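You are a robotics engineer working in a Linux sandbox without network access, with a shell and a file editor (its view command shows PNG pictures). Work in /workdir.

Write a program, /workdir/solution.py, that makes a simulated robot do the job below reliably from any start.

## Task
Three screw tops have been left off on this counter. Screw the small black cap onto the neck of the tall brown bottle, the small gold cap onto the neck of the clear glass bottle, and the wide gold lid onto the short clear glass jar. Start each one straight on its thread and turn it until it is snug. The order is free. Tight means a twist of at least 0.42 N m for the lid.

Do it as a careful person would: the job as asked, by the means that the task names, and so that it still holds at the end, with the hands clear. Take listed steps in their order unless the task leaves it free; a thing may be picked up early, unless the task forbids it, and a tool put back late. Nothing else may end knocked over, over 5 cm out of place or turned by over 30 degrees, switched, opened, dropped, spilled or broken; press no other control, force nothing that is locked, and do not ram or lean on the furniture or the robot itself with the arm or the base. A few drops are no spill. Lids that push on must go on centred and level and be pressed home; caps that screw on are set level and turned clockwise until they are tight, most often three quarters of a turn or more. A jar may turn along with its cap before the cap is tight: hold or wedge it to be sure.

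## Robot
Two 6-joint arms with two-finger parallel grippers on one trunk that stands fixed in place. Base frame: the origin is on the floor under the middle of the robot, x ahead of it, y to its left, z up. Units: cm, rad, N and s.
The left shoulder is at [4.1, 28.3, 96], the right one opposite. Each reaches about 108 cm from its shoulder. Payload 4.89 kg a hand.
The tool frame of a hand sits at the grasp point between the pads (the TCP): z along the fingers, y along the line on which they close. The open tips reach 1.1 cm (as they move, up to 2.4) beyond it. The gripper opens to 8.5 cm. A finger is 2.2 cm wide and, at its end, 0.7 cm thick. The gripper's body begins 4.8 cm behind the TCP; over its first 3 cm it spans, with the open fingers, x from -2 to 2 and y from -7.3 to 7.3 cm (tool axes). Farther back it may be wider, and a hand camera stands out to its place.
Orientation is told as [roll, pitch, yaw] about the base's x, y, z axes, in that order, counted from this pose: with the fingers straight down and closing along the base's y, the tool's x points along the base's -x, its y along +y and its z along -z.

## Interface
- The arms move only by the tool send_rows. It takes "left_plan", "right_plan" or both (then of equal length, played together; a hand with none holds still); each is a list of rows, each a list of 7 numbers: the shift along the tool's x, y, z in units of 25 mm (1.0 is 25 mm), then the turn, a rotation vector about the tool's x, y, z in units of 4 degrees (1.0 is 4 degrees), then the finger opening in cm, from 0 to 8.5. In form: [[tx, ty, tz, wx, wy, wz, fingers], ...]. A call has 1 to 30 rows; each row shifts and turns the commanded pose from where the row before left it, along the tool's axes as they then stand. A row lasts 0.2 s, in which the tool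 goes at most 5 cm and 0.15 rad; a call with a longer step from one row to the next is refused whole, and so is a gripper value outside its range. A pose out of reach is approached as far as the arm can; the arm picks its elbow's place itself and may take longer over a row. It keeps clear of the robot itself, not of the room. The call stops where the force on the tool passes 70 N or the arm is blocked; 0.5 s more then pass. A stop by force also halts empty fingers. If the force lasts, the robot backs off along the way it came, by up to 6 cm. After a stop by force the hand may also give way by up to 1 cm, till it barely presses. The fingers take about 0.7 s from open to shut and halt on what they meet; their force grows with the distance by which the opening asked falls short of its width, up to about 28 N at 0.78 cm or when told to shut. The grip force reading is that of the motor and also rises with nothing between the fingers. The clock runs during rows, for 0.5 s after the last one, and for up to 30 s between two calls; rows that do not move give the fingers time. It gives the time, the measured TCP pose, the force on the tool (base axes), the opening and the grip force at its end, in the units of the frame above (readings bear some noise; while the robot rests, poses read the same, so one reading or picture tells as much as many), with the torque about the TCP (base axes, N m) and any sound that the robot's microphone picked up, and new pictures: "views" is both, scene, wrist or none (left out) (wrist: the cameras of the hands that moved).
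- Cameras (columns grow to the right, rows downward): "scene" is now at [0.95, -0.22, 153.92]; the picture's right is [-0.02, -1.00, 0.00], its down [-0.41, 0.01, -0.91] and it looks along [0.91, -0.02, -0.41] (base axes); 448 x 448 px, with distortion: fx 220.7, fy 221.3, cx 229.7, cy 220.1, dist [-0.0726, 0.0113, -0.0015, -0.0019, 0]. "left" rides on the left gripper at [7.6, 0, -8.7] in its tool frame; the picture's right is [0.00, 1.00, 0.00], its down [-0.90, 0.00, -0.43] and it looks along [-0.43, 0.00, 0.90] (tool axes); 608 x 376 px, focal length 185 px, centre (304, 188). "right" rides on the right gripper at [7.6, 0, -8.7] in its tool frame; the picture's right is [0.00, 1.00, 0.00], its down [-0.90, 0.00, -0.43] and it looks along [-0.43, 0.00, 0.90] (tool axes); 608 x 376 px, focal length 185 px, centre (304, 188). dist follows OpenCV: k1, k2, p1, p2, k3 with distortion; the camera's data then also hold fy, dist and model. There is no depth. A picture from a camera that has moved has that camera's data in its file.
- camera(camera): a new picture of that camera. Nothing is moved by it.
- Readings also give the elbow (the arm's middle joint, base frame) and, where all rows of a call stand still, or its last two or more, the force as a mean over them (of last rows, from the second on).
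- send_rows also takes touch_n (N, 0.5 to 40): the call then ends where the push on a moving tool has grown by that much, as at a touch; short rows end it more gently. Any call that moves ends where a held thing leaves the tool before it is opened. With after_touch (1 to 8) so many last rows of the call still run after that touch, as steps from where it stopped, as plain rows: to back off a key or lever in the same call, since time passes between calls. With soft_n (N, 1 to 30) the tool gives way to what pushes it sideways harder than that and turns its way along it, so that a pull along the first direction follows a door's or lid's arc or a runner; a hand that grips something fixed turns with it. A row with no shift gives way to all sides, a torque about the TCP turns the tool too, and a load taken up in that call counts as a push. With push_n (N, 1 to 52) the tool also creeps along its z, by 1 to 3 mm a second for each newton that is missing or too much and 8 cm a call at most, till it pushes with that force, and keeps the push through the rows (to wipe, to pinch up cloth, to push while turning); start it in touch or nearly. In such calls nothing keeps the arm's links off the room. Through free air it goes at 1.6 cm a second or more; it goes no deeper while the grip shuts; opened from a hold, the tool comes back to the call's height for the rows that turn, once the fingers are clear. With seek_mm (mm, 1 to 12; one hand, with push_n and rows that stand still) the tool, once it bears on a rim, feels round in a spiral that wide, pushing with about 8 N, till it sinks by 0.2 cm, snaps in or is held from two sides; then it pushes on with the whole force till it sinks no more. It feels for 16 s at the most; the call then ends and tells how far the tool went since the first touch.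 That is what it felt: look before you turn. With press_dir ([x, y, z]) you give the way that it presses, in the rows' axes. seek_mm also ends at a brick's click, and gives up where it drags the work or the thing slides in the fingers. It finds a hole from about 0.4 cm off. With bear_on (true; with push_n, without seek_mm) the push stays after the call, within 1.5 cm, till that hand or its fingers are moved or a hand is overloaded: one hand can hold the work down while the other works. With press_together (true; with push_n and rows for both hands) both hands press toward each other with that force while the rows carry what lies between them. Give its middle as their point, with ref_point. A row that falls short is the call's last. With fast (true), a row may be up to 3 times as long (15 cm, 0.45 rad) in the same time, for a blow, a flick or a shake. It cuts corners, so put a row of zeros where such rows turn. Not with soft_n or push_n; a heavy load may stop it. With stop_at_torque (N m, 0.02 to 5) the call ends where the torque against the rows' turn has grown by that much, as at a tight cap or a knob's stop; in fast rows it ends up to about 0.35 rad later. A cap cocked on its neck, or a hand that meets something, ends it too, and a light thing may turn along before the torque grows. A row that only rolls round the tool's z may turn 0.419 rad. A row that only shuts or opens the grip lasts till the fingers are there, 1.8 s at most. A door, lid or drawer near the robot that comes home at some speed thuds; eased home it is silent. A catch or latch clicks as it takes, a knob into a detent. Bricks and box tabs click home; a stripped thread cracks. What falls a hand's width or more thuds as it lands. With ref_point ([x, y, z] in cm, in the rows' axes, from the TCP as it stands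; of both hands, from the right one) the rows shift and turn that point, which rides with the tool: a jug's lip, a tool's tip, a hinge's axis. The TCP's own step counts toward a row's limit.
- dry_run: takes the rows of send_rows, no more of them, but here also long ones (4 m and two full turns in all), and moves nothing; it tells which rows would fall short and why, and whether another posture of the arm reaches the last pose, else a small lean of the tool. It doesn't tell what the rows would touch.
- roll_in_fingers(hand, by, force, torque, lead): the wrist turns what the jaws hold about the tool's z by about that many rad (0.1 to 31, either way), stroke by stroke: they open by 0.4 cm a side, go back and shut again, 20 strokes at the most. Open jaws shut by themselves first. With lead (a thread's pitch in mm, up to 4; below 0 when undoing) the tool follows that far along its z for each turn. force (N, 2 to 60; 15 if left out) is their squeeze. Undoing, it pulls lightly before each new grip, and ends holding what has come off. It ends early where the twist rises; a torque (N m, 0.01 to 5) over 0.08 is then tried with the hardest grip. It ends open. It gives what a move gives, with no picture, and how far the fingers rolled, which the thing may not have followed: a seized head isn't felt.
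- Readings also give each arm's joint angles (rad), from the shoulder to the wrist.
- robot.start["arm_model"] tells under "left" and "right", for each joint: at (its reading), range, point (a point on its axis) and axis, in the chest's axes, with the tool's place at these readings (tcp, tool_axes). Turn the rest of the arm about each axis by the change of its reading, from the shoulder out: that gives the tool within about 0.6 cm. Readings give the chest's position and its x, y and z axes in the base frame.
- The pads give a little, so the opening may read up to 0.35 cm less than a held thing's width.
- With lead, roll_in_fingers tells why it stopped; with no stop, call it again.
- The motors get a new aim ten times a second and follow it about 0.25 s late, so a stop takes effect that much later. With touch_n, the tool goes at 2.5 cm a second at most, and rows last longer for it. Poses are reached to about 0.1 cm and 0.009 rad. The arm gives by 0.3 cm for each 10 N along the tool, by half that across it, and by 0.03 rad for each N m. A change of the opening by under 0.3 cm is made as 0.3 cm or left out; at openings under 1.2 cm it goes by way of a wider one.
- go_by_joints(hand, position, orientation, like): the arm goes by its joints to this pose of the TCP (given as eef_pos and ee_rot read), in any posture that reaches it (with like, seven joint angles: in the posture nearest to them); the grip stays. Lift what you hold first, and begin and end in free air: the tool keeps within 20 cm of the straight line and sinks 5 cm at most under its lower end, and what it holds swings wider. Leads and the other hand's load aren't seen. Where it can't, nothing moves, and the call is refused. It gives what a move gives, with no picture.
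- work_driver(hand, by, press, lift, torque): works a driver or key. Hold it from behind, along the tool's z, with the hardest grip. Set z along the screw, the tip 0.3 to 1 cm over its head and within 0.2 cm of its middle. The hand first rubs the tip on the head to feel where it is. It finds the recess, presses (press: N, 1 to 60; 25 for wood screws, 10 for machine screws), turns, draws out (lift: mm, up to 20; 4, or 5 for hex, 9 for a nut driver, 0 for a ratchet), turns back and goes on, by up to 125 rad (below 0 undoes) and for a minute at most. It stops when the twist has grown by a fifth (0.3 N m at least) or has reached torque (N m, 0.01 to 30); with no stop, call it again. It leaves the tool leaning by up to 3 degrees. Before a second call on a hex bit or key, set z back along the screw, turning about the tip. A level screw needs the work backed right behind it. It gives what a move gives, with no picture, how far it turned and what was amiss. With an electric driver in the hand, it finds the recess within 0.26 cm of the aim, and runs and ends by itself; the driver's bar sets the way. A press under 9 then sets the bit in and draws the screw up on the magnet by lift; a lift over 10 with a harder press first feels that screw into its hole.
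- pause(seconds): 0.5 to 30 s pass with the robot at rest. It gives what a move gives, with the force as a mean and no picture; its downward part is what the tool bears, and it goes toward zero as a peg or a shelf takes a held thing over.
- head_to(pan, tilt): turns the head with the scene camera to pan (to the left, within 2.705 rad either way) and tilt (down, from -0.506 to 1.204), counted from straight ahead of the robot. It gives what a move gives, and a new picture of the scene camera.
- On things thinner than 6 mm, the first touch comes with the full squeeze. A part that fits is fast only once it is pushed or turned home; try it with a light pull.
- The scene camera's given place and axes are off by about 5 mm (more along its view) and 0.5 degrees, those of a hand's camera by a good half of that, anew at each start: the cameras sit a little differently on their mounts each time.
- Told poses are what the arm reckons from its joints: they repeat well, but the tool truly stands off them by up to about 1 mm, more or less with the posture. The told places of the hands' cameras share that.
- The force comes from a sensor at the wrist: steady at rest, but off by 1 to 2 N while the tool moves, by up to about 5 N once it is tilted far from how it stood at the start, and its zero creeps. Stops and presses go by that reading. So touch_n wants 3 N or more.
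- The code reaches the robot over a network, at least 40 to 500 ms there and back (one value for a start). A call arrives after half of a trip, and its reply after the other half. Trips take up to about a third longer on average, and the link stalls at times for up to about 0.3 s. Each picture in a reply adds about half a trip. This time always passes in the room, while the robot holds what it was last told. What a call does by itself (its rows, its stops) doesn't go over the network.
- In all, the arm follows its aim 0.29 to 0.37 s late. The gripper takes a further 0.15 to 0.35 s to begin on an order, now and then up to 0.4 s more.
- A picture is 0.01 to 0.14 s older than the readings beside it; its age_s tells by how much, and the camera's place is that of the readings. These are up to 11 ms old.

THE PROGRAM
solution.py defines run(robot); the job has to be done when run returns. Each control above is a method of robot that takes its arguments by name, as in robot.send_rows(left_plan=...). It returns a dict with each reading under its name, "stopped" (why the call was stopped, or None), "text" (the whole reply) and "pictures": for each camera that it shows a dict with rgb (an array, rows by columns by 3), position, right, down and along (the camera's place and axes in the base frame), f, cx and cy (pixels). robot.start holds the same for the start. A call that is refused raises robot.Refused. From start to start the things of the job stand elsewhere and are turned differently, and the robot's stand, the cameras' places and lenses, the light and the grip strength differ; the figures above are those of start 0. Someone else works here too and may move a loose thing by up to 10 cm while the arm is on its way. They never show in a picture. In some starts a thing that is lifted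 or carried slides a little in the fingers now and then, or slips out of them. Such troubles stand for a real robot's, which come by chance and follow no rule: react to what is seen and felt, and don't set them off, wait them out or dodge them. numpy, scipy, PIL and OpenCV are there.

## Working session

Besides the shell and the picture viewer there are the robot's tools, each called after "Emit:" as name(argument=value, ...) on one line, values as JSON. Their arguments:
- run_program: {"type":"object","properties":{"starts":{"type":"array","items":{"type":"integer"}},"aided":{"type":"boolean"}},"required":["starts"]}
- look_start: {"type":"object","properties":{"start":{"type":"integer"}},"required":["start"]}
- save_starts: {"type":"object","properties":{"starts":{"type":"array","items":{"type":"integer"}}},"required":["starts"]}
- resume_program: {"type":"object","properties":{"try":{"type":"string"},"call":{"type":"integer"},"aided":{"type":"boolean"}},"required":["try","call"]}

Start 0 reads:
clock: 0.0
left_eef_pos: [51.5, 22.16, 120.99]
left_ee_rot: [0.0, 0.0, 0.0]
left_wrist_force: [0.0, 0.0, 0.0]
left_ft_torque: [0.0, 0.0, 0.0]
left_finger_gap: 8.52
left_grasp_force: 0.1
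left_joint angles: [0.138, -0.019, 0.0, 1.419, 1.4, 1.571, 0.138]
left_elbow: [5.1, 41.4, 138.49]
right_eef_pos: [44.49, -16.33, 125.43]
right_ee_rot: [0.0, 0.0, 0.0]
right_wrist_force: [0.0, 0.0, 0.0]
right_ft_torque: [0.0, 0.0, 0.0]
right_finger_gap: 8.52
right_grasp_force: 0.0
right_joint angles: [0.293, -0.077, 0.0, 1.358, 1.279, 1.571, 0.293]
right_elbow: [2.7, -42.3, 138.4]
chest position: [0.02, 0.0, 96.0]
chest axes: [[1.0, 0.0, 0.0], [0.0, 1.0, 0.0], [0.0, 0.0, 1.0]]
head pan, tilt: [-0.023, 0.424]
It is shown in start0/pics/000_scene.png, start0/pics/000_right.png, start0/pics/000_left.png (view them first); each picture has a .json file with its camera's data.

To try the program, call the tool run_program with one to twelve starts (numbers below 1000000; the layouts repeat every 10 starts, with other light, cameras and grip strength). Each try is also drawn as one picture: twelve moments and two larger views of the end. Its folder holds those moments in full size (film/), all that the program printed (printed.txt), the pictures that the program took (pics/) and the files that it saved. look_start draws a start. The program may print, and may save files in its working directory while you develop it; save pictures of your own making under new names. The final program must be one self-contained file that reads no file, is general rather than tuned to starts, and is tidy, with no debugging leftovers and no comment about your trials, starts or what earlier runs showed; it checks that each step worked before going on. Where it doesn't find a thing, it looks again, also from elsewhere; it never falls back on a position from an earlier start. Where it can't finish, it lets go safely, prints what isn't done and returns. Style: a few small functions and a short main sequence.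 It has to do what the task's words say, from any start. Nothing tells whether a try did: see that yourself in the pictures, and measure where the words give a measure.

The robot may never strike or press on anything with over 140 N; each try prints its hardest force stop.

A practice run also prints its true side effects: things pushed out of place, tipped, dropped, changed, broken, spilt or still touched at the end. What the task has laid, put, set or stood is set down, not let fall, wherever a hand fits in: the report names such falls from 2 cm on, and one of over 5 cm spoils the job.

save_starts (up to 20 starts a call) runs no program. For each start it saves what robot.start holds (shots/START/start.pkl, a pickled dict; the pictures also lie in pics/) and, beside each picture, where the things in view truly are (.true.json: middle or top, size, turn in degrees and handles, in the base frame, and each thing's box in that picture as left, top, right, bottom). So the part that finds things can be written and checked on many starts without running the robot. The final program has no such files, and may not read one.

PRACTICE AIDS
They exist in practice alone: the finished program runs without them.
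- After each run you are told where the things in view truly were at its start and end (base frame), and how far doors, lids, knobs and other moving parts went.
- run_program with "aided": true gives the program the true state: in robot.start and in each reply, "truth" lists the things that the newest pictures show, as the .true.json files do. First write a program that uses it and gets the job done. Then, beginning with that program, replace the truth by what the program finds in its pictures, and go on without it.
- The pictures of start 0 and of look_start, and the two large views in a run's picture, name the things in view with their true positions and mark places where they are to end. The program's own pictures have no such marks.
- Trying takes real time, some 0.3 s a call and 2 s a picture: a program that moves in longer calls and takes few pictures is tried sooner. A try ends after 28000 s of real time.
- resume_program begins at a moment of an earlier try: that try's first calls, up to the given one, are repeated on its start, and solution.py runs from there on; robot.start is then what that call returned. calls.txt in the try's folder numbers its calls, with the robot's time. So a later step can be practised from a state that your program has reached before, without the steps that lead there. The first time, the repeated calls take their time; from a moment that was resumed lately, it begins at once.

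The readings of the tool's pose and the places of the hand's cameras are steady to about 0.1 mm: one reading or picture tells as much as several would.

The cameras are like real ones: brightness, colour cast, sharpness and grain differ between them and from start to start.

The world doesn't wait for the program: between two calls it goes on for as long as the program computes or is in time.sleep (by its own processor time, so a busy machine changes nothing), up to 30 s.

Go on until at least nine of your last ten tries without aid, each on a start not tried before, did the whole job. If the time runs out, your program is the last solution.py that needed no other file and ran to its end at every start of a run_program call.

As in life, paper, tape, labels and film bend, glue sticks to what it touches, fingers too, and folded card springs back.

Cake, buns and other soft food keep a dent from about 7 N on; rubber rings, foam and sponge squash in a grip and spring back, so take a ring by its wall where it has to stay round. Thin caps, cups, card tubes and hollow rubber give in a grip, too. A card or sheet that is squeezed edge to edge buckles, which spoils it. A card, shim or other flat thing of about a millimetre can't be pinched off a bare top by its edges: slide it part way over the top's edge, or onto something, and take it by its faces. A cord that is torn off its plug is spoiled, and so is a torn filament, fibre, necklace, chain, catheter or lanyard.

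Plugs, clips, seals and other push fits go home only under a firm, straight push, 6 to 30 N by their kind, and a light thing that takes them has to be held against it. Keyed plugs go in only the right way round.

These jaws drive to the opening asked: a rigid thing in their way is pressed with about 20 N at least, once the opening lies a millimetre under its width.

```bash
cd /workdir; ls -laR . | head -50; for f in start0/pics/*.json; do echo $f; cat $f; echo; done; nproc; free -g; python3 -c "import cv2, scipy, numpy; print(cv2.__version__, scipy.__version__, numpy.__version__)"; pip list 2>/dev/null
```

```text
.:
total 16
drwxr-xr-x  4 agent agent 4096 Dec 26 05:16 .
drwxr-xr-x 22 root  root  4096 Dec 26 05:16 ..
drwxr-xr-x  2 agent agent 4096 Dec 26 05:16 pics
drwxr-xr-x  3 agent agent 4096 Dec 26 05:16 start0

./pics:
total 8
drwxr-xr-x 2 agent agent 4096 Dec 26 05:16 .
drwxr-xr-x 4 agent agent 4096 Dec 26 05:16 ..

./start0:
total 12
drwxr-xr-x 3 agent agent 4096 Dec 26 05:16 .
drwxr-xr-x 4 agent agent 4096 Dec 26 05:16 ..
drwxr-xr-x 2 agent agent 4096 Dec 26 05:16 pics

./start0/pics:
total 940
drwxr-xr-x 2 agent agent   4096 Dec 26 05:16 .
drwxr-xr-x 3 agent agent   4096 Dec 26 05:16 ..
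-rw-r--r-- 1 agent agent    195 Jan  1  1970 000_left.json
-rw-r--r-- 1 agent agent 323666 Jan  1  1970 000_left.png
-rw-r--r-- 1 agent agent    195 Jan  1  1970 000_right.json
-rw-r--r-- 1 agent agent 325553 Jan  1  1970 000_right.png
-rw-r--r-- 1 agent agent    276 Jan  1  1970 000_scene.json
-rw-r--r-- 1 agent agent 286314 Jan  1  1970 000_scene.png
start0/pics/000_left.json
{"position": [43.84, 22.07, 129.69], "right": [0.0009, 1.0, -0.0006], "down": [0.9023, -0.0007, 0.4313], "along": [0.4313, -0.0009, -0.9023], "f": 185.2, "cx": 304.0, "cy": 188.0, "age_s": 0.045}
start0/pics/000_right.json
{"position": [36.77, -16.37, 134.0], "right": [0.0006, 1.0, -0.0007], "down": [0.9022, -0.0002, 0.4312], "along": [0.4312, -0.0008, -0.9022], "f": 185.2, "cx": 304.0, "cy": 188.0, "age_s": 0.027}
start0/pics/000_scene.json
{"position": [0.95, -0.22, 153.92], "right": [-0.0231, -0.9997, 0.0], "down": [-0.4121, 0.0095, -0.9111], "along": [0.9109, -0.0211, -0.4122], "f": 220.7, "cx": 229.7, "cy": 220.1, "fy": 221.3, "dist": [-0.0726, 0.0113, -0.0015, -0.0019, 0], "model": "radial", "age_s": 0.021}
2
               total        used        free      shared  buff/cache   available
Mem:               3           0           3           0           0           3
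Swap:              0           0           0
4.12.0 1.16.1 2.3.5
```

View /workdir/start0/pics/000_scene.png

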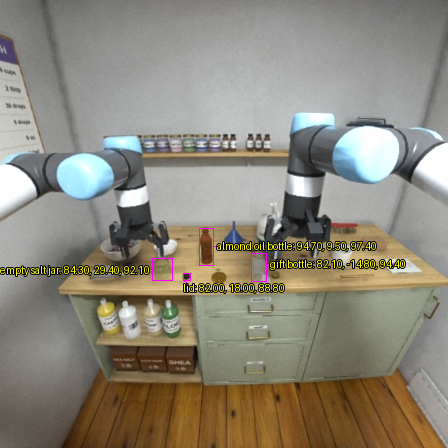

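View /workdir/start0/pics/000_right.png

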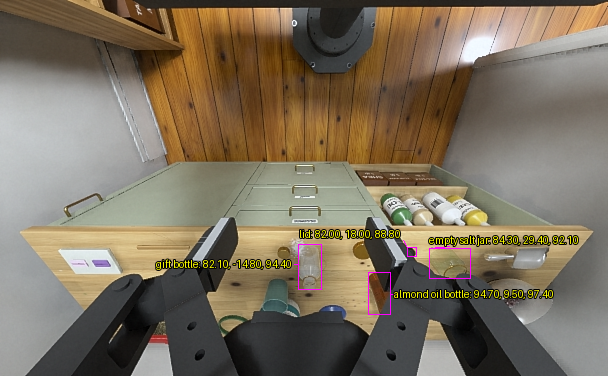

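View /workdir/start0/pics/000_left.png

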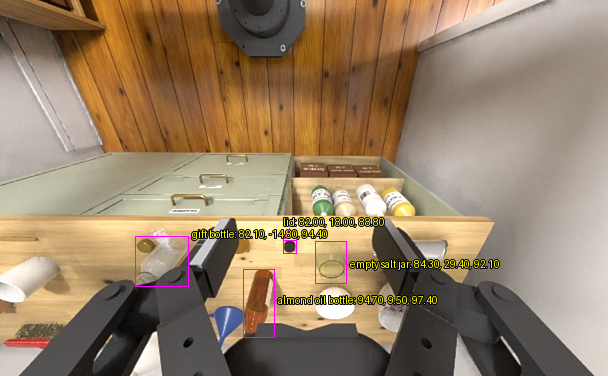

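Emit:
save_starts(starts=[0,1,2,3,4,5,6,7,8,9,10,11,12,13,14,15,16,17,18,19])

```text
shots/0: start.pkl, pics/000_scene.true.json, pics/000_right.true.json, pics/000_left.true.json
shots/1: start.pkl, pics/000_scene.true.json, pics/000_right.true.json, pics/000_left.true.json
shots/2: start.pkl, pics/000_scene.true.json, pics/000_right.true.json, pics/000_left.true.json
shots/3: start.pkl, pics/000_scene.true.json, pics/000_right.true.json, pics/000_left.true.json
shots/4: start.pkl, pics/000_scene.true.json, pics/000_right.true.json, pics/000_left.true.json
shots/5: start.pkl, pics/000_scene.true.json, pics/000_right.true.json, pics/000_left.true.json
shots/6: start.pkl, pics/000_scene.true.json, pics/000_right.true.json, pics/000_left.true.json
shots/7: start.pkl, pics/000_scene.true.json, pics/000_right.true.json, pics/000_left.true.json
shots/8: start.pkl, pics/000_scene.true.json, pics/000_right.true.json, pics/000_left.true.json
shots/9: start.pkl, pics/000_scene.true.json, pics/000_right.true.json, pics/000_left.true.json
shots/10: start.pkl, pics/000_scene.true.json, pics/000_right.true.json, pics/000_left.true.json
shots/11: start.pkl, pics/000_scene.true.json, pics/000_right.true.json, pics/000_left.true.json
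shots/12: start.pkl, pics/000_scene.true.json, pics/000_right.true.json, pics/000_left.true.json
shots/13: start.pkl, pics/000_scene.true.json, pics/000_right.true.json, pics/000_left.true.json
shots/14: start.pkl, pics/000_scene.true.json, pics/000_right.true.json, pics/000_left.true.json
shots/15: start.pkl, pics/000_scene.true.json, pics/000_right.true.json, pics/000_left.true.json
shots/16: start.pkl, pics/000_scene.true.json, pics/000_right.true.json, pics/000_left.true.json
shots/17: start.pkl, pics/000_scene.true.json, pics/000_right.true.json, pics/000_left.true.json
shots/18: start.pkl, pics/000_scene.true.json, pics/000_right.true.json, pics/000_left.true.json
shots/19: start.pkl, pics/000_scene.true.json, pics/000_right.true.json, pics/000_left.true.json
```

```bash
cd /workdir; ls -R shots/0; cat shots/0/pics/*.true.json; python3 -c "
import pickle
d=pickle.load(open('shots/0/start.pkl','rb'))
for k,v in d.items():
    if k=='pictures':
        for c,p in v.items(): print(c,{a:(b if a!='rgb' else b.shape) for a,b in p.items()})
    else: print(k,':',v)
"
```

```text
shots/0:
pics
start.pkl

shots/0/pics:
000_left.json
000_left.png
000_left.true.json
000_right.json
000_right.png
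000_right.true.json
000_scene.json
000_scene.png
000_scene.true.json
{"time_s": 0.0, "things": [{"name": "almond oil bottle", "centre": [94.7, 9.5, 97.4], "size": [6.2, 6.2, 18.8], "yaw": 118.0, "tilt": 0, "foot_top_z": [88.0, 106.8], "box": [243, 269, 274, 337]}, {"name": "gift bottle", "centre": [82.1, -14.8, 94.4], "size": [6.6, 6.6, 12.8], "yaw": -129.0, "tilt": 0, "foot_top_z": [88.0, 100.8], "box": [135, 236, 188, 286]}, {"name": "empty salt jar", "centre": [84.3, 29.4, 92.1], "size": [8.0, 8.0, 8.3], "yaw": -104.0, "tilt": 0, "foot_top_z": [88.0, 96.3], "box": [315, 241, 346, 283]}, {"name": "lid", "centre": [82.0, 18.0, 88.8], "size": [3.4, 3.4, 1.6], "yaw": 0.0, "tilt": 0, "foot_top_z": [88.0, 89.6], "box": [283, 240, 296, 253]}]}{"time_s": 0.0, "things": [{"name": "almond oil bottle", "centre": [94.7, 9.5, 97.4], "size": [6.2, 6.2, 18.8], "yaw": 118.0, "tilt": 0, "foot_top_z": [88.0, 106.8], "box": [368, 272, 390, 314]}, {"name": "gift bottle", "centre": [82.1, -14.8, 94.4], "size": [6.6, 6.6, 12.8], "yaw": -129.0, "tilt": 0, "foot_top_z": [88.0, 100.8], "box": [298, 244, 321, 289]}, {"name": "empty salt jar", "centre": [84.3, 29.4, 92.1], "size": [8.0, 8.0, 8.3], "yaw": -104.0, "tilt": 0, "foot_top_z": [88.0, 96.3], "box": [429, 248, 470, 278]}, {"name": "lid", "centre": [82.0, 18.0, 88.8], "size": [3.4, 3.4, 1.6], "yaw": 0.0, "tilt": 0, "foot_top_z": [88.0, 89.6], "box": [407, 247, 416, 256]}]}{"time_s": 0.0, "things": [{"name": "almond oil bottle", "centre": [94.7, 9.5, 97.4], "size": [6.2, 6.2, 18.8], "yaw": 118.0, "tilt": 0, "foot_top_z": [88.0, 106.8], "box": [199, 228, 213, 265]}, {"name": "gift bottle", "centre": [82.1, -14.8, 94.4], "size": [6.6, 6.6, 12.8], "yaw": -129.0, "tilt": 0, "foot_top_z": [88.0, 100.8], "box": [251, 253, 266, 281]}, {"name": "empty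 salt jar", "centre": [84.3, 29.4, 92.1], "size": [8.0, 8.0, 8.3], "yaw": -104.0, "tilt": 0, "foot_top_z": [88.0, 96.3], "box": [152, 258, 172, 280]}, {"name": "lid", "centre": [82.0, 18.0, 88.8], "size": [3.4, 3.4, 1.6], "yaw": 0.0, "tilt": 0, "foot_top_z": [88.0, 89.6], "box": [183, 273, 190, 280]}]}stopped : None
text : clock: 0.0
left_eef_pos: [51.5, 22.16, 120.99]
left_ee_rot: [0.0, 0.0, 0.0]
left_wrist_force: [0.0, 0.0, 0.0]
left_ft_torque: [0.0, 0.0, 0.0]
left_finger_gap: 8.52
left_grasp_force: 0.1
left_joint angles: [0.138, -0.019, 0.0, 1.419, 1.4, 1.571, 0.138]
left_elbow: [5.1, 41.4, 138.49]
right_eef_pos: [44.49, -16.33, 125.43]
right_ee_rot: [0.0, 0.0, 0.0]
right_wrist_force: [0.0, 0.0, 0.0]
right_ft_torque: [0.0, 0.0, 0.0]
right_finger_gap: 8.52
right_grasp_force: 0.0
right_joint angles: [0.293, -0.077, 0.0, 1.358, 1.279, 1.571, 0.293]
right_elbow: [2.7, -42.3, 138.4]
chest position: [0.02, 0.0, 96.0]
chest axes: [[1.0, 0.0, 0.0], [0.0, 1.0, 0.0], [0.0, 0.0, 1.0]]
head pan, tilt: [-0.023, 0.424]
clock : 0.0
left_eef_pos : [51.5, 22.16, 120.99]
left_ee_rot : [0.0, 0.0, 0.0]
left_wrist_force : [0.0, 0.0, 0.0]
left_ft_torque : [0.0, 0.0, 0.0]
left_finger_gap : 8.52
left_grasp_force : 0.1
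left_joint angles : [0.138, -0.019, 0.0, 1.419, 1.4, 1.571, 0.138]
left_elbow : [5.1, 41.4, 138.49]
right_eef_pos : [44.49, -16.33, 125.43]
right_ee_rot : [0.0, 0.0, 0.0]
right_wrist_force : [0.0, 0.0, 0.0]
right_ft_torque : [0.0, 0.0, 0.0]
right_finger_gap : 8.52
right_grasp_force : 0.0
right_joint angles : [0.293, -0.077, 0.0, 1.358, 1.279, 1.571, 0.293]
right_elbow : [2.7, -42.3, 138.4]
chest position : [0.02, 0.0, 96.0]
chest axes : [[1.0, 0.0, 0.0], [0.0, 1.0, 0.0], [0.0, 0.0, 1.0]]
head pan, tilt : [-0.023, 0.424]
scene {'position': array([  0.95,  -0.22, 153.92]), 'right': array([-0.0231, -0.9997,  0.    ]), 'down': array([-0.4121,  0.0095, -0.9111]), 'along': array([ 0.9109, -0.0211, -0.4122]), 'f': 220.7, 'cx': 229.7, 'cy': 220.1, 'fy': 221.3, 'dist': array([-0.0726,  0.0113, -0.0015, -0.0019,  0.    ]), 'model': 'radial', 'age_s': 0.021, 'rgb': (448, 448, 3)}
right {'position': array([ 36.77, -16.37, 134.  ]), 'right': array([ 6.e-04,  1.e+00, -7.e-04]), 'down': array([ 9.022e-01, -2.000e-04,  4.312e-01]), 'along': array([ 4.312e-01, -8.000e-04, -9.022e-01]), 'f': 185.2, 'cx': 304.0, 'cy': 188.0, 'age_s': 0.027, 'rgb': (376, 608, 3)}
left {'position': array([ 43.84,  22.07, 129.69]), 'right': array([ 9.e-04,  1.e+00, -6.e-04]), 'down': array([ 9.023e-01, -7.000e-04,  4.313e-01]), 'along': array([ 4.313e-01, -9.000e-04, -9.023e-01]), 'f': 185.2, 'cx': 304.0, 'cy': 188.0, 'age_s': 0.045, 'rgb': (376, 608, 3)}
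arm_model : {'left': {'at': [0.13771, -0.01955, 0.0, 1.4186, 1.39906, 1.57132, 0.13753], 'range': [[-2.96706, 2.96706], [-1.65806, 1.95477], [0.0, 0.0], [0.03491, 2.86234], [-1.15192, 4.76475], [-2.96706, 2.96706], [-3.05433, 3.05433]], 'point': [[6.0, 42.0, 0.0], [4.11, 28.33, 0.0], [4.11, 28.33, 0.0], [5.08, 41.42, 42.49], [43.34, 36.12, 49.19], [41.6, 23.54, 49.19], [51.5, 22.17, 39.19]], 'axis': [[0.0, 0.0, -1.0], [0.1372, 0.9905, 0.0], [0.0, 0.0, 0.0], [0.1372, 0.9905, 0.0], [-0.1372, -0.9905, 0.0], [0.9905, -0.1372, 0.0], [-0.0001, -0.0005, 1.0]], 'slides': [False, False, False, False, False, False, False], 'tcp': [51.5, 22.18, 24.99], 'tool_axes': [[-1.0, 0.0, -0.0001], [0.0, 1.0, 0.0005], [0.0001, 0.0005, -1.0]]}, 'right': {'at': [0.29374, -0.07732, 0.0, 1.35769, 1.2802, 1.57045, 0.29322], 'range': [[-2.96706, 2.96706], [-1.65806, 1.95477], [0.0, 0.0], [0.03491, 2.86234], [-1.15192, 4.76475], [-2.96706, 2.96706], [-3.05433, 3.05433]], 'point': [[6.0, -42.0, 0.0], [2.01, -28.79, 0.0], [2.01, -28.79, 0.0], [2.65, -42.28, 42.37], [38.6, -31.41, 53.6], [34.93, -19.25, 53.6], [44.5, -16.36, 43.6]], 'axis': [[0.0, 0.0, 1.0], [-0.2895, 0.9572, 0.0], [0.0, 0.0, 0.0], [-0.2895, 0.9572, 0.0], [0.2895, -0.9572, 0.0], [-0.9572, -0.2895, 0.0], [-0.0001, 0.0002, -1.0]], 'slides': [False, False, False, False, False, False, False], 'tcp': [44.49, -16.35, 29.4], 'tool_axes': [[-1.0, -0.0004, 0.0001], [-0.0004, 1.0, 0.0002], [-0.0001, 0.0002, -1.0]]}}
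```

```bash
cd /workdir; mkdir -p dev; python3 -c "
from PIL import Image
W=Image.new('RGB',(2*960,5*360))
for i in range(10):
    im=Image.open(f'shots/{i}/pics/000_scene.png').crop((40,180,440,330)).resize((960,360),Image.LANCZOS)
    W.paste(im,((i%2)*960,(i//2)*360))
W.save('dev/m.png')
"; for i in 0 1 2 3 4 5 6 7 8 9 10 11; do echo == $i; python3 -c "
import json,glob
seen={}
for f in glob.glob('shots/$i/pics/*.true.json'):
    d=json.load(open(f))
    for t in (d if isinstance(d,list) else d.get('things',d)):
        t=dict(t); t.pop('box',None)
        seen[json.dumps(t)]=1
for s in sorted(seen): print(s)
"; done
```

```text
== 0
{"name": "almond oil bottle", "centre": [94.7, 9.5, 97.4], "size": [6.2, 6.2, 18.8], "yaw": 118.0, "tilt": 0, "foot_top_z": [88.0, 106.8]}
{"name": "empty salt jar", "centre": [84.3, 29.4, 92.1], "size": [8.0, 8.0, 8.3], "yaw": -104.0, "tilt": 0, "foot_top_z": [88.0, 96.3]}
{"name": "gift bottle", "centre": [82.1, -14.8, 94.4], "size": [6.6, 6.6, 12.8], "yaw": -129.0, "tilt": 0, "foot_top_z": [88.0, 100.8]}
{"name": "lid", "centre": [82.0, 18.0, 88.8], "size": [3.4, 3.4, 1.6], "yaw": 0.0, "tilt": 0, "foot_top_z": [88.0, 89.6]}
== 1
{"name": "almond oil bottle", "centre": [92.3, 12.3, 97.4], "size": [6.2, 6.2, 18.8], "yaw": 65.0, "tilt": 0, "foot_top_z": [88.0, 106.8]}
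{"name": "empty salt jar", "centre": [79.4, 26.5, 92.1], "size": [8.0, 8.0, 8.3], "yaw": 162.0, "tilt": 0, "foot_top_z": [88.0, 96.3]}
{"name": "gift bottle", "centre": [83.1, -18.0, 94.4], "size": [6.6, 6.6, 12.8], "yaw": 112.0, "tilt": 0, "foot_top_z": [88.0, 100.8]}
== 2
{"name": "almond oil bottle", "centre": [96.9, 1.8, 97.4], "size": [6.2, 6.2, 18.8], "yaw": -100.0, "tilt": 0, "foot_top_z": [88.0, 106.8]}
{"name": "empty salt jar", "centre": [85.6, 27.8, 92.1], "size": [8.0, 8.0, 8.3], "yaw": 33.0, "tilt": 0, "foot_top_z": [88.0, 96.3]}
{"name": "gift bottle", "centre": [80.6, -13.1, 94.4], "size": [6.6, 6.6, 12.8], "yaw": 171.0, "tilt": 0, "foot_top_z": [88.0, 100.8]}
== 3
{"name": "almond oil bottle", "centre": [101.9, 0.4, 97.4], "size": [6.2, 6.2, 18.8], "yaw": 8.0, "tilt": 0, "foot_top_z": [88.0, 106.8]}
{"name": "empty salt jar", "centre": [78.1, 29.7, 92.1], "size": [8.0, 8.0, 8.3], "yaw": 106.0, "tilt": 0, "foot_top_z": [88.0, 96.3]}
{"name": "gift bottle", "centre": [80.4, -10.6, 94.4], "size": [6.6, 6.6, 12.8], "yaw": 149.0, "tilt": 0, "foot_top_z": [88.0, 100.8]}
{"name": "lid", "centre": [82.0, -23.0, 88.8], "size": [4.0, 4.0, 1.6], "yaw": 0.0, "tilt": 0, "foot_top_z": [88.0, 89.6]}
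== 4
{"name": "almond oil bottle", "centre": [71.9, 17.7, 97.4], "size": [6.2, 6.2, 18.8], "yaw": 178.0, "tilt": 0, "foot_top_z": [88.0, 106.8]}
{"name": "gift bottle", "centre": [86.3, -20.9, 94.4], "size": [6.6, 6.6, 12.8], "yaw": 35.0, "tilt": 0, "foot_top_z": [88.0, 100.8]}
{"name": "stock room light switch", "centre": [36.0, 77.2, 115.0], "handles": [[36.0, 76.8, 115.0]], "moves": "turns", "axis": [-1.0, 0.0, 0.0], "pivot": [36.0, 77.2, 115.0], "now": 7.0, "shut_open": [-7.0, 7.0]}
== 5
{"name": "almond oil bottle", "centre": [99.1, 2.9, 97.4], "size": [6.2, 6.2, 18.8], "yaw": 176.0, "tilt": 0, "foot_top_z": [88.0, 106.8]}
{"name": "empty salt jar", "centre": [85.8, 18.8, 92.1], "size": [8.0, 8.0, 8.3], "yaw": -117.0, "tilt": 0, "foot_top_z": [88.0, 96.3]}
{"name": "gift bottle", "centre": [78.6, -42.2, 94.4], "size": [6.6, 6.6, 12.8], "yaw": 29.0, "tilt": 0, "foot_top_z": [88.0, 100.8]}
== 6
{"name": "almond oil bottle", "centre": [96.8, -13.9, 97.4], "size": [6.2, 6.2, 18.8], "yaw": -62.0, "tilt": 0, "foot_top_z": [88.0, 106.8]}
{"name": "empty salt jar", "centre": [94.4, 18.1, 92.1], "size": [8.0, 8.0, 8.3], "yaw": 159.0, "tilt": 0, "foot_top_z": [88.0, 96.3]}
{"name": "gift bottle", "centre": [82.3, -22.2, 94.4], "size": [6.6, 6.6, 12.8], "yaw": 97.0, "tilt": 0, "foot_top_z": [88.0, 100.8]}
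== 7
{"name": "almond oil bottle", "centre": [88.3, 8.7, 97.4], "size": [6.2, 6.2, 18.8], "yaw": 90.0, "tilt": 0, "foot_top_z": [88.0, 106.8]}
{"name": "empty salt jar", "centre": [81.6, 22.3, 92.1], "size": [8.0, 8.0, 8.3], "yaw": -48.0, "tilt": 0, "foot_top_z": [88.0, 96.3]}
{"name": "gift bottle", "centre": [79.5, -14.2, 94.4], "size": [6.6, 6.6, 12.8], "yaw": -114.0, "tilt": 0, "foot_top_z": [88.0, 100.8]}
{"name": "lid", "centre": [76.0, -2.0, 88.7], "size": [6.8, 6.8, 1.5], "yaw": 0.0, "tilt": 0, "foot_top_z": [88.0, 89.5]}
{"name": "lid", "centre": [77.0, -28.0, 88.8], "size": [4.0, 4.0, 1.6], "yaw": 0.0, "tilt": 0, "foot_top_z": [88.0, 89.6]}
== 8
{"name": "almond oil bottle", "centre": [95.6, -8.7, 97.4], "size": [6.2, 6.2, 18.8], "yaw": 62.0, "tilt": 0, "foot_top_z": [88.0, 106.8]}
{"name": "empty salt jar", "centre": [83.9, 24.6, 92.1], "size": [8.0, 8.0, 8.3], "yaw": 3.0, "tilt": 0, "foot_top_z": [88.0, 96.3]}
{"name": "gift bottle", "centre": [83.0, -14.7, 94.4], "size": [6.6, 6.6, 12.8], "yaw": 50.0, "tilt": 0, "foot_top_z": [88.0, 100.8]}
{"name": "lid", "centre": [82.0, -28.0, 88.8], "size": [4.0, 4.0, 1.6], "yaw": 0.0, "tilt": 0, "foot_top_z": [88.0, 89.6]}
== 9
{"name": "almond oil bottle", "centre": [96.8, 7.6, 97.4], "size": [6.2, 6.2, 18.8], "yaw": 164.0, "tilt": 0, "foot_top_z": [88.0, 106.8]}
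{"name": "empty salt jar", "centre": [84.0, 24.3, 92.1], "size": [8.0, 8.0, 8.3], "yaw": -46.0, "tilt": 0, "foot_top_z": [88.0, 96.3]}
{"name": "gift bottle", "centre": [91.2, -7.2, 94.4], "size": [6.6, 6.6, 12.8], "yaw": -117.0, "tilt": 0, "foot_top_z": [88.0, 100.8]}
== 10
{"name": "almond oil bottle", "centre": [94.7, 9.5, 97.4], "size": [6.2, 6.2, 18.8], "yaw": 118.0, "tilt": 0, "foot_top_z": [88.0, 106.8]}
{"name": "empty salt jar", "centre": [84.3, 29.4, 92.1], "size": [8.0, 8.0, 8.3], "yaw": -104.0, "tilt": 0, "foot_top_z": [88.0, 96.3]}
{"name": "gift bottle", "centre": [82.1, -14.8, 94.4], "size": [6.6, 6.6, 12.8], "yaw": -129.0, "tilt": 0, "foot_top_z": [88.0, 100.8]}
== 11
{"name": "almond oil bottle", "centre": [92.3, 12.3, 97.4], "size": [6.2, 6.2, 18.8], "yaw": 65.0, "tilt": 0, "foot_top_z": [88.0, 106.8]}
{"name": "empty salt jar", "centre": [79.4, 26.5, 92.1], "size": [8.0, 8.0, 8.3], "yaw": 162.0, "tilt": 0, "foot_top_z": [88.0, 96.3]}
{"name": "gift bottle", "centre": [83.1, -18.0, 94.4], "size": [6.6, 6.6, 12.8], "yaw": 112.0, "tilt": 0, "foot_top_z": [88.0, 100.8]}
```

View /workdir/dev/m.png

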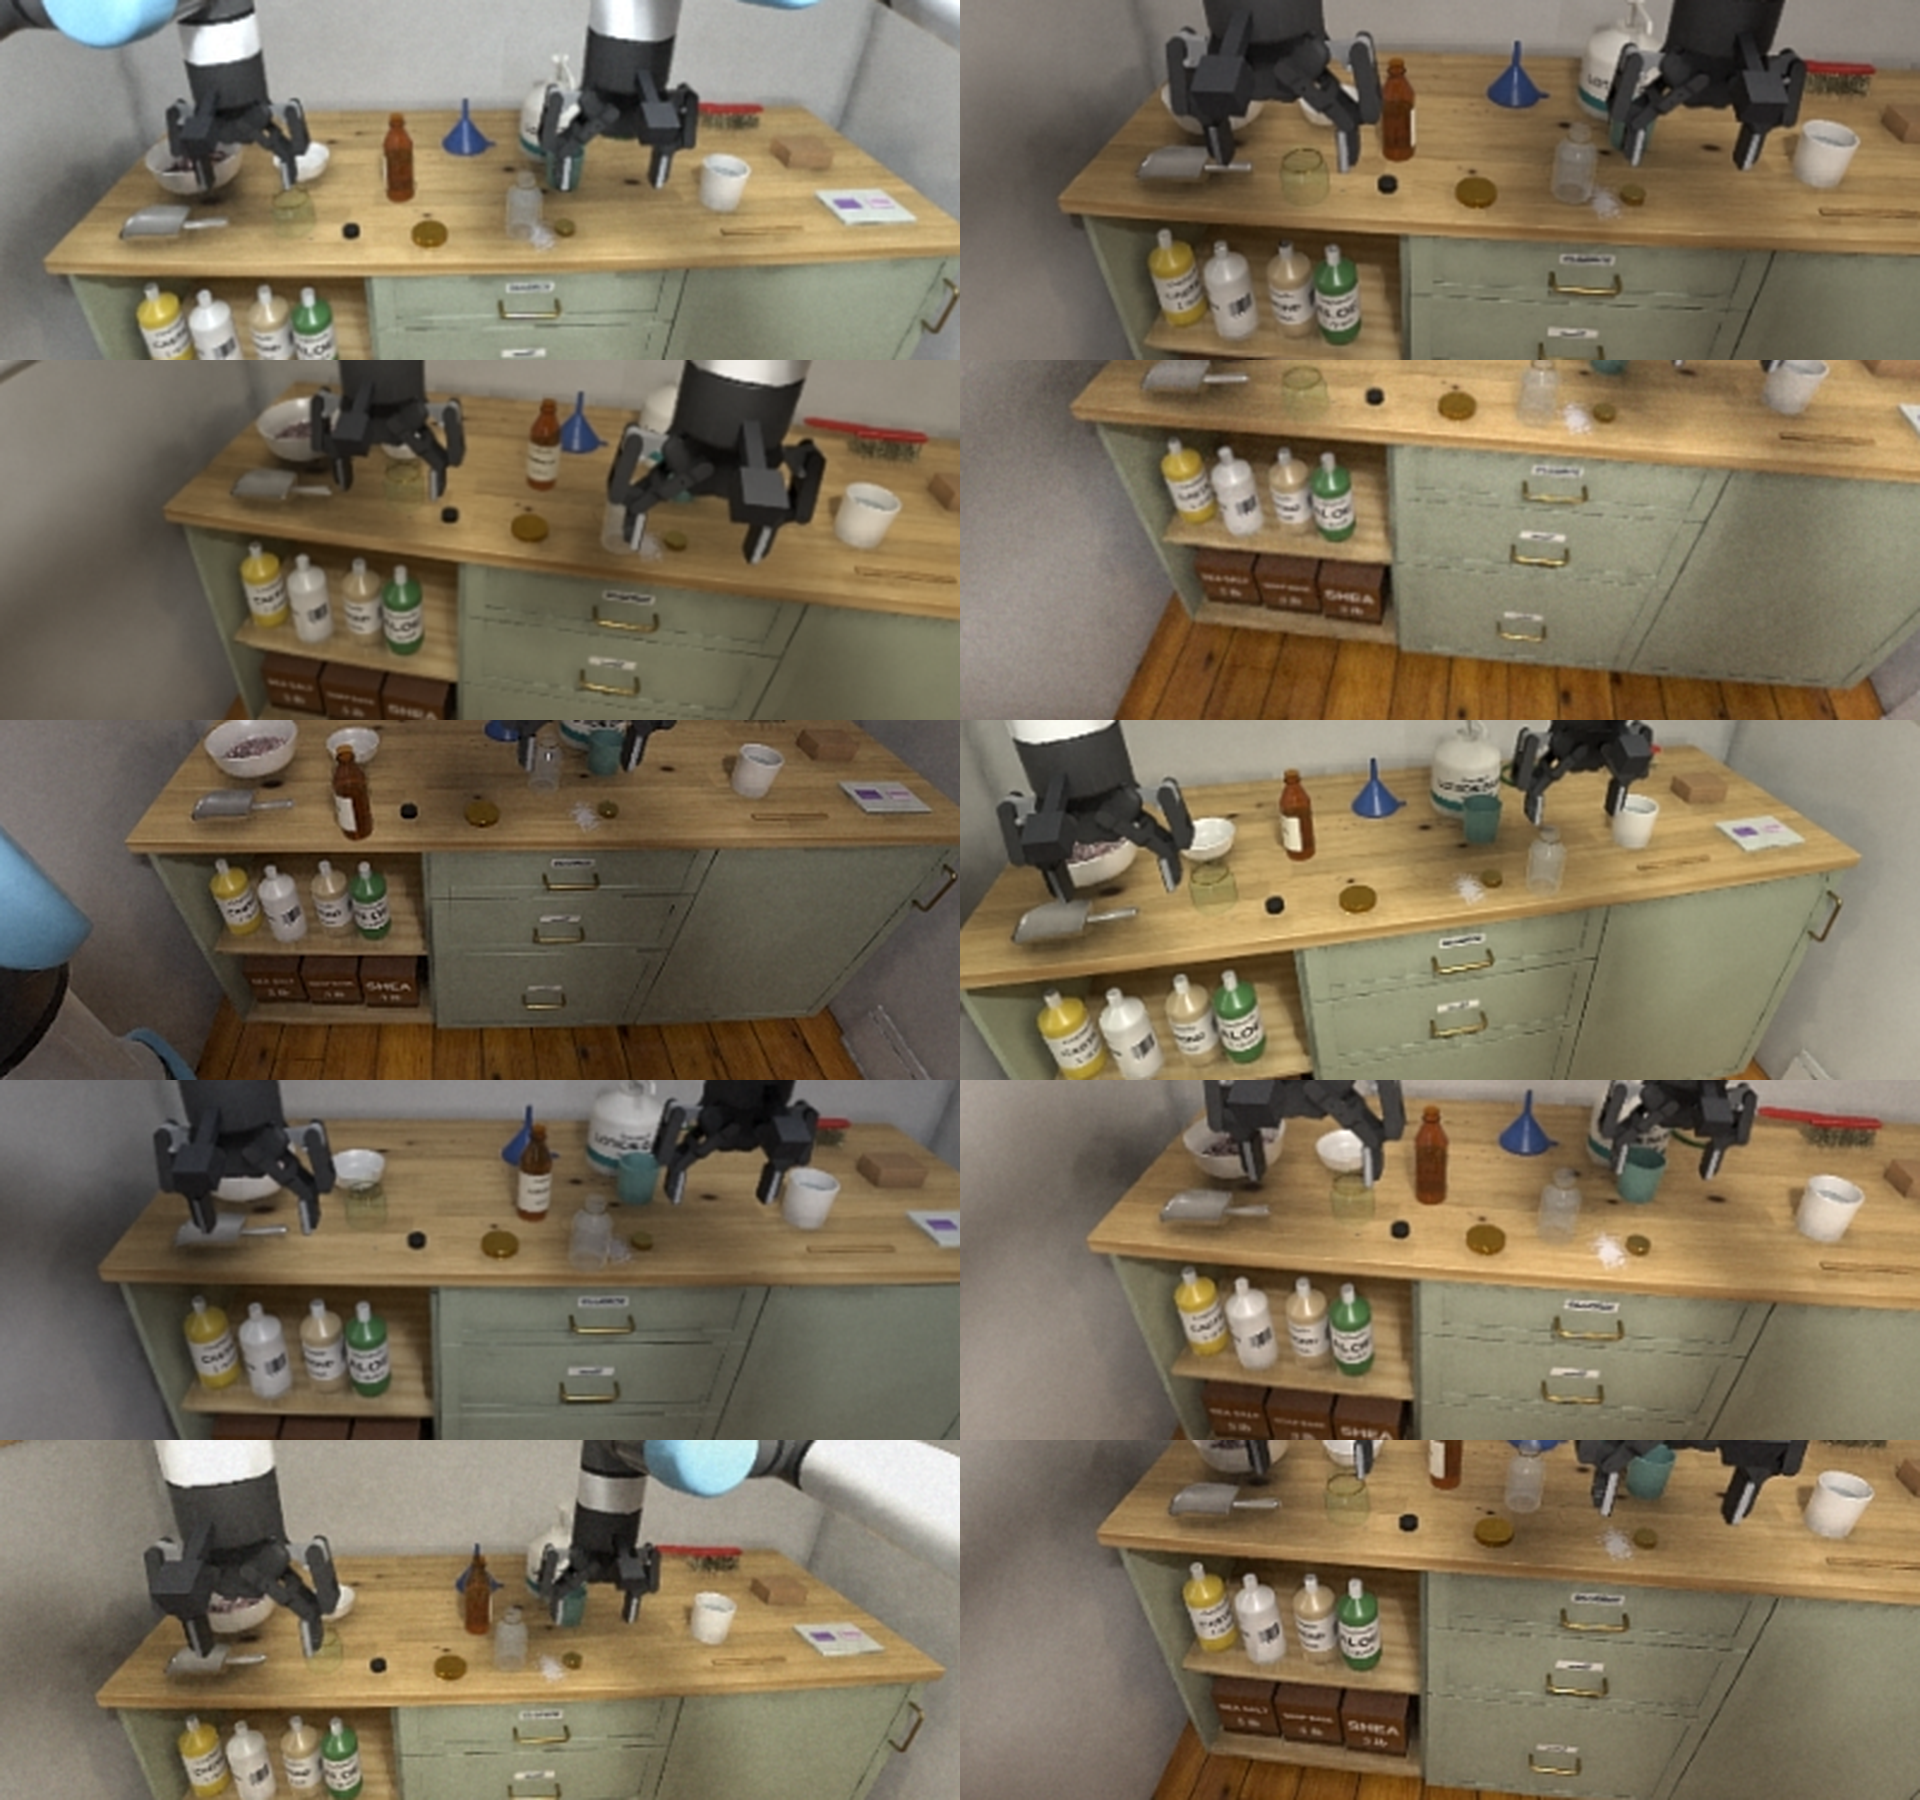

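```bash
cd /workdir; cat > dev/base.py <<'EOF'
import numpy as np, cv2, pickle, json
from scipy.spatial.transform import Rotation as Rot

DOWN = np.diag([-1.0, 1.0, -1.0])

def tool(heading=0.0, lean=0.0, roll=0.0):
    """heading about z, lean forward from straight down, roll about tool z (deg)"""
    return (Rot.from_euler('ZY', [heading, -lean], degrees=True).as_matrix() @ DOWN
            @ Rot.from_euler('z', roll, degrees=True).as_matrix())

class Rig:
    def __init__(s, robot):
        s.robot = robot; s.last = robot.start; s.log = []
        s.grip = {h: min(8.5, robot.start[h + '_finger_gap']) for h in ('left', 'right')}
    def call(s, name, **kw):
        r = getattr(s.robot, name)(**kw)
        if 'left_eef_pos' in r or 'right_eef_pos' in r:
            s.last = {**s.last, **r}
        if r.get('pictures'):
            s.log.append(r)
        return r
    def pose(s, h):
        return np.array(s.last[h + '_eef_pos'], float), Rot.from_euler('xyz', s.last[h + '_ee_rot']).as_matrix() @ DOWN
    def rows(s, h, p, R=None, step=4.0, turn=0.14, start=None):
        p0, R0 = start or s.pose(h)
        R = R0 if R is None else R
        w = Rot.from_matrix(R0.T @ R).as_rotvec()
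        d = np.array(p, float) - p0
        n = max(1, int(np.ceil(max(np.linalg.norm(d) / step, np.linalg.norm(w) / turn))))
        out = []
        for i in range(n):
            Ri = R0 @ Rot.from_rotvec(w * i / n).as_matrix()
            out.append([*map(float, Ri.T @ d / n / 2.5), *map(float, np.degrees(w / n) / 4), s.grip[h]])
        return out
    def move(s, h, p, R=None, step=4.0, turn=0.14, views='none', **kw):
        rows = s.rows(h, p, R, step, turn)
        for i in range(0, len(rows), 30):
            r = s.call('send_rows', **{h + '_plan': rows[i:i + 30]}, views=views if i + 30 >= len(rows) else 'none', **kw)
            if r['stopped']:
                print('stopped', r['stopped']); break
        return r
    def fingers(s, h, g, n=1, views='none'):
        s.grip[h] = g
        return s.call('send_rows', **{h + '_plan': [[0] * 6 + [g]] * n}, views=views)
    def look(s, c):
        return s.call('camera', camera=c)
    def dump(s, name='log.pkl'):
        pickle.dump(s.log, open(name, 'wb'))
EOF
cat > dev/e1.py <<'EOF'

def run(robot):
    g = Rig(robot)
    T = {t['name']: t for t in robot.start['truth']}
    print(robot.start['truth'])
    r = g.move('left', [66, 38, 125], tool(0, 30), views='wrist')
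    print(r['text']); print(r.keys()); print(r['truth'])
    r = g.move('right', [66, -30, 125], tool(0, 30), views='wrist')
    r = g.call('head_to', pan=0.0, tilt=0.7)
    r = g.move('left', [70, 12, 122], tool(0, 30), views='wrist')
    r = g.move('left', [80, 18, 100], tool(0, 0), views='wrist')
    r = g.move('left', [80, 29, 103], tool(0, 0), views='wrist')
    r = g.move('right', [80, -15, 108], tool(0, 0), views='both')
    print(r['text']); print(r['truth'])
    r = g.move('right', [76, -15, 108], tool(0, 30), views='wrist')
    r = g.move('left', [80, 29, 115], tool(0, 0))
    r = g.move('left', [85, 12, 112], tool(-20, 45), views='wrist')
    g.dump()
EOF
cat dev/base.py dev/e1.py > solution.py
```

```text
(no output)
```

Emit:
run_program(starts=[0], aided=true)

```text
start 0: the program ran to its end; ended at 25 s after 10 calls; force stops 0; side effects: none; picture: runs/002_start0/film.png
truly, at the start (base frame, cm): almond oil bottle middle [94.7, 9.5, 97.4], turned 118.0 degrees; gift bottle middle [82.1, -14.8, 94.4], turned -129.0 degrees; empty salt jar middle [84.3, 29.4, 92.1], turned -104.0 degrees; lid middle [82.0, 18.0, 88.8], turned 0.0 degrees
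truly, at the end (base frame, cm): almond oil bottle middle [94.7, 9.5, 97.4], turned 118.0 degrees; gift bottle middle [82.1, -14.8, 94.4], turned -129.0 degrees; empty salt jar middle [84.3, 29.4, 92.1], turned -104.0 degrees; lid middle [82.0, -23.0, 88.8], turned 0.0 degrees; lid middle [82.0, 18.0, 88.8], turned 0.0 degrees; lid middle [81.0, 3.0, 88.7], turned 0.0 degrees; mixing cup middle [98.8, -26.0, 92.0], turned 0.0 degrees; sample dish middle [103.0, 32.0, 90.6], turned 0.0 degrees; lotion keg pump middle [109.8, -26.0, 111.2], slid to -0.0 (shut 0.0, open 2.5); essence drawer middle [94.8, -16.0, 74.6], slid to 0.0 (shut 0.0, open 36.0); lotion keg middle [112.0, -26.0, 97.5], turned -90.0 degrees; funnel middle [116.0, -6.0, 94.2], turned -90.0 degrees
truly, parts that move: essence drawer slides from 0 (shut) to 360 (open) mm: 0 at the start, 0 to 0 on the way, 0 at the end; lotion keg pump slides from 0 (shut) to 25 (open) mm: -0 at the start, -0 to -0 on the way, -0 at the end
eft_elbow: [30.91, 41.41, 130.4]
right_eef_pos: [80.08, -15.15, 108.04]
right_ee_rot: [-0.004, -0.003, 0.0]
right_wrist_force: [-0.1, -0.3, -0.3]
right_ft_torque: [0.04, -0.01, 0.0]
right_finger_gap: 8.52
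right_grasp_force: 0.2
right_joint angles: [0.178, 0.742, 0.0, 0.705, 1.449, 1.576, 0.178]
right_elbow: [34.09, -36.19, 127.39]
right joints allow a turn about the tool's z of: [2.793, -3.142]
chest position: [0.02, 0.0, 96.0]
chest axes: [[1.0, 0.0, 0.0], [0.0, 1.0, 0.0], [0.0, 0.0, 1.0]]
head pan, tilt: [0.0, 0.698]
[{'name': 'almond oil bottle', 'centre': [94.7, 9.5, 97.4], 'size': [6.2, 6.2, 18.8], 'yaw': 118.0, 'tilt': 0, 'foot_top_z': [88.0, 106.8]}, {'name': 'gift bottle', 'centre': [82.1, -14.8, 94.4], 'size': [6.6, 6.6, 12.8], 'yaw': -129.0, 'tilt': 0, 'foot_top_z': [88.0, 100.8]}, {'name': 'empty salt jar', 'centre': [84.3, 29.4, 92.1], 'size': [8.0, 8.0, 8.3], 'yaw': -104.0, 'tilt': 0, 'foot_top_z': [88.0, 96.3]}, {'name': 'lid', 'centre': [82.0, 18.0, 88.8], 'size': [3.4, 3.4, 1.6], 'yaw': 0.0, 'tilt': 0, 'foot_top_z': [88.0, 89.6]}, {'name': 'lid', 'centre': [82.0, -23.0, 88.8], 'size': [4.0, 4.0, 1.6], 'yaw': 0.0, 'tilt': 0, 'foot_top_z': [88.0, 89.6]}, {'name': 'lid', 'centre': [81.0, 3.0, 88.7], 'size': [6.8, 6.8, 1.5], 'yaw': 0.0, 'tilt': 0, 'foot_top_z': [88.0, 89.5]}, {'name': 'sample dish', 'centre': [103.0, 32.0, 90.6], 'size': [12.0, 11.7, 5.1], 'yaw': 0.0, 'tilt': 0, 'foot_top_z': [88.0, 93.1]}, {'name': 'mixing cup', 'centre': [98.8, -26.0, 92.0], 'size': [8.4, 8.2, 8.0], 'yaw': 0.0, 'tilt': 0, 'foot_top_z': [88.0, 96.0]}, {'name': 'salt scoop', 'centre': [82.0, 52.0, 90.1], 'size': [21.9, 7.5, 4.1], 'yaw': -90.0, 'tilt': 0, 'foot_top_z': [88.0, 92.1], 'handles': [[82.1, 45.5, 90.5]]}, {'name': 'lotion keg pump', 'centre': [109.8, -26.0, 111.2], 'handles': [[112.0, -26.0, 113.0]], 'moves': 'slides', 'axis': [0.0, 0.0, -1.0], 'now': -0.0, 'shut_open': [0.0, 2.5]}, {'name': 'salt bowl', 'centre': [100.0, 54.0, 92.3], 'size': [20.0, 19.5, 8.6], 'yaw':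 0.0, 'tilt': 0, 'foot_top_z': [88.0, 96.6]}, {'name': 'lotion keg', 'centre': [112.0, -26.0, 97.5], 'size': [15.6, 15.6, 19.0], 'yaw': -90.0, 'tilt': 0, 'foot_top_z': [88.0, 107.0]}, {'name': 'essence drawer', 'centre': [94.8, -16.0, 74.6], 'handles': [[72.8, -16.0, 75.6]], 'moves': 'slides', 'axis': [-1.0, 0.0, 0.0], 'now': 0.0, 'shut_open': [0.0, 36.0]}, {'name': 'funnel', 'centre': [116.0, -6.0, 94.2], 'size': [13.5, 11.5, 12.5], 'yaw': -90.0, 'tilt': 0, 'foot_top_z': [88.0, 100.5]}]
```

```bash
cd /workdir; ls -R runs/002_start0 | head -60; cat runs/002_start0/calls.txt | cut -c1-200; head -c 2500 runs/002_start0/printed.txt | tail -c 1900
```

```text
runs/002_start0:
calls.txt
film
film.png
log.pkl
pics
printed.txt
solution.py

runs/002_start0/film:
00_0s.png
01_0s.png
02_6s.png
03_6s.png
04_11s.png
05_11s.png
06_17s.png
07_17s.png
08_25s.png
09_25s.png
10_25s.png
11_25s.png

runs/002_start0/pics:
000_left.json
000_left.png
000_right.json
000_right.png
000_scene.json
000_scene.png
001_left.json
001_left.png
002_right.json
002_right.png
003_scene.json
003_scene.png
004_left.json
004_left.png
005_left.json
005_left.png
007_left.json
007_left.png
008_right.json
008_right.png
008_scene.json
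008_scene.png
009_right.json
009_right.png
011_left.json
011_left.png
1 2.0 s send_rows
2 4.4 s send_rows
3 6.0 s head_to
4 8.6 s send_rows
5 11.1 s send_rows
6 13.6 s send_rows
7 16.9 s send_rows
8 19.7 s send_rows
9 21.6 s send_rows
10 24.8 s send_rows
-0.004, -0.517, -0.001]
left_wrist_force: [-1.0, -0.9, 0.9]
left_ft_torque: [0.11, -0.04, 0.09]
left_finger_gap: 8.52
left_grasp_force: 0.0
left_joint angles: [-0.202, -0.037, 0.0, 1.538, 2.007, 1.466, -0.18]
left_elbow: [4.61, 41.0, 138.52]
right_eef_pos: [44.48, -16.34, 125.44]
right_ee_rot: [0.0, 0.0, 0.0]
right_wrist_force: [0.0, -0.4, 0.1]
right_ft_torque: [0.05, 0.01, -0.01]
right_finger_gap: 8.52
right_grasp_force: 0.0
right_joint angles: [0.293, -0.077, 0.0, 1.358, 1.281, 1.571, 0.293]
right_elbow: [2.61, -42.31, 138.39]
left joints allow a turn about the tool's z of: [2.793, -3.142]
chest position: [0.01, -0.01, 96.0]
chest axes: [[1.0, 0.0, 0.0001], [0.0, 1.0, 0.0001], [-0.0001, -0.0001, 1.0]]
head pan, tilt: [-0.023, 0.424]
dict_keys(['stopped', 'text', 'clock', 'left_eef_pos', 'left_ee_rot', 'left_wrist_force', 'left_ft_torque', 'left_finger_gap', 'left_grasp_force', 'left_joint angles', 'left_elbow', 'right_eef_pos', 'right_ee_rot', 'right_wrist_force', 'right_ft_torque', 'right_finger_gap', 'right_grasp_force', 'right_joint angles', 'right_elbow', "left joints allow a turn about the tool's z of", 'chest position', 'chest axes', 'head pan, tilt', 'truth', 'pictures'])
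[{'name': 'almond oil bottle', 'centre': [94.7, 9.5, 97.4], 'size': [6.2, 6.2, 18.8], 'yaw': 118.0, 'tilt': 0, 'foot_top_z': [88.0, 106.8]}, {'name': 'gift bottle', 'centre': [82.1, -14.8, 94.4], 'size': [6.6, 6.6, 12.8], 'yaw': -129.0, 'tilt': 0, 'foot_top_z': [88.0, 100.8]}, {'name': 'empty salt jar', 'centre': [84.3, 29.4, 92.1], 'size': [8.0, 8.0, 8.3], 'yaw': -104.0, 'tilt': 0, 'foot_top_z': [88.0, 96.3]}, {'name': 'salt scoop', 'centre': [82.0, 52.0, 90.1], 'size': [21.9, 7.5, 4.1], 'yaw': -90.0, 'tilt': 0, 'foot_top_z': [88.0, 92.1], 'handles': [[82.1, 45.5, 90.5]]}, {'name': 'lid', 'centre': [82.0, 18.0, 88.8], 'size': [3.4, 3.4, 1.6], 'yaw': 0.0, 'tilt': 0, 'foot_top_z': [88.0, 89.6
```

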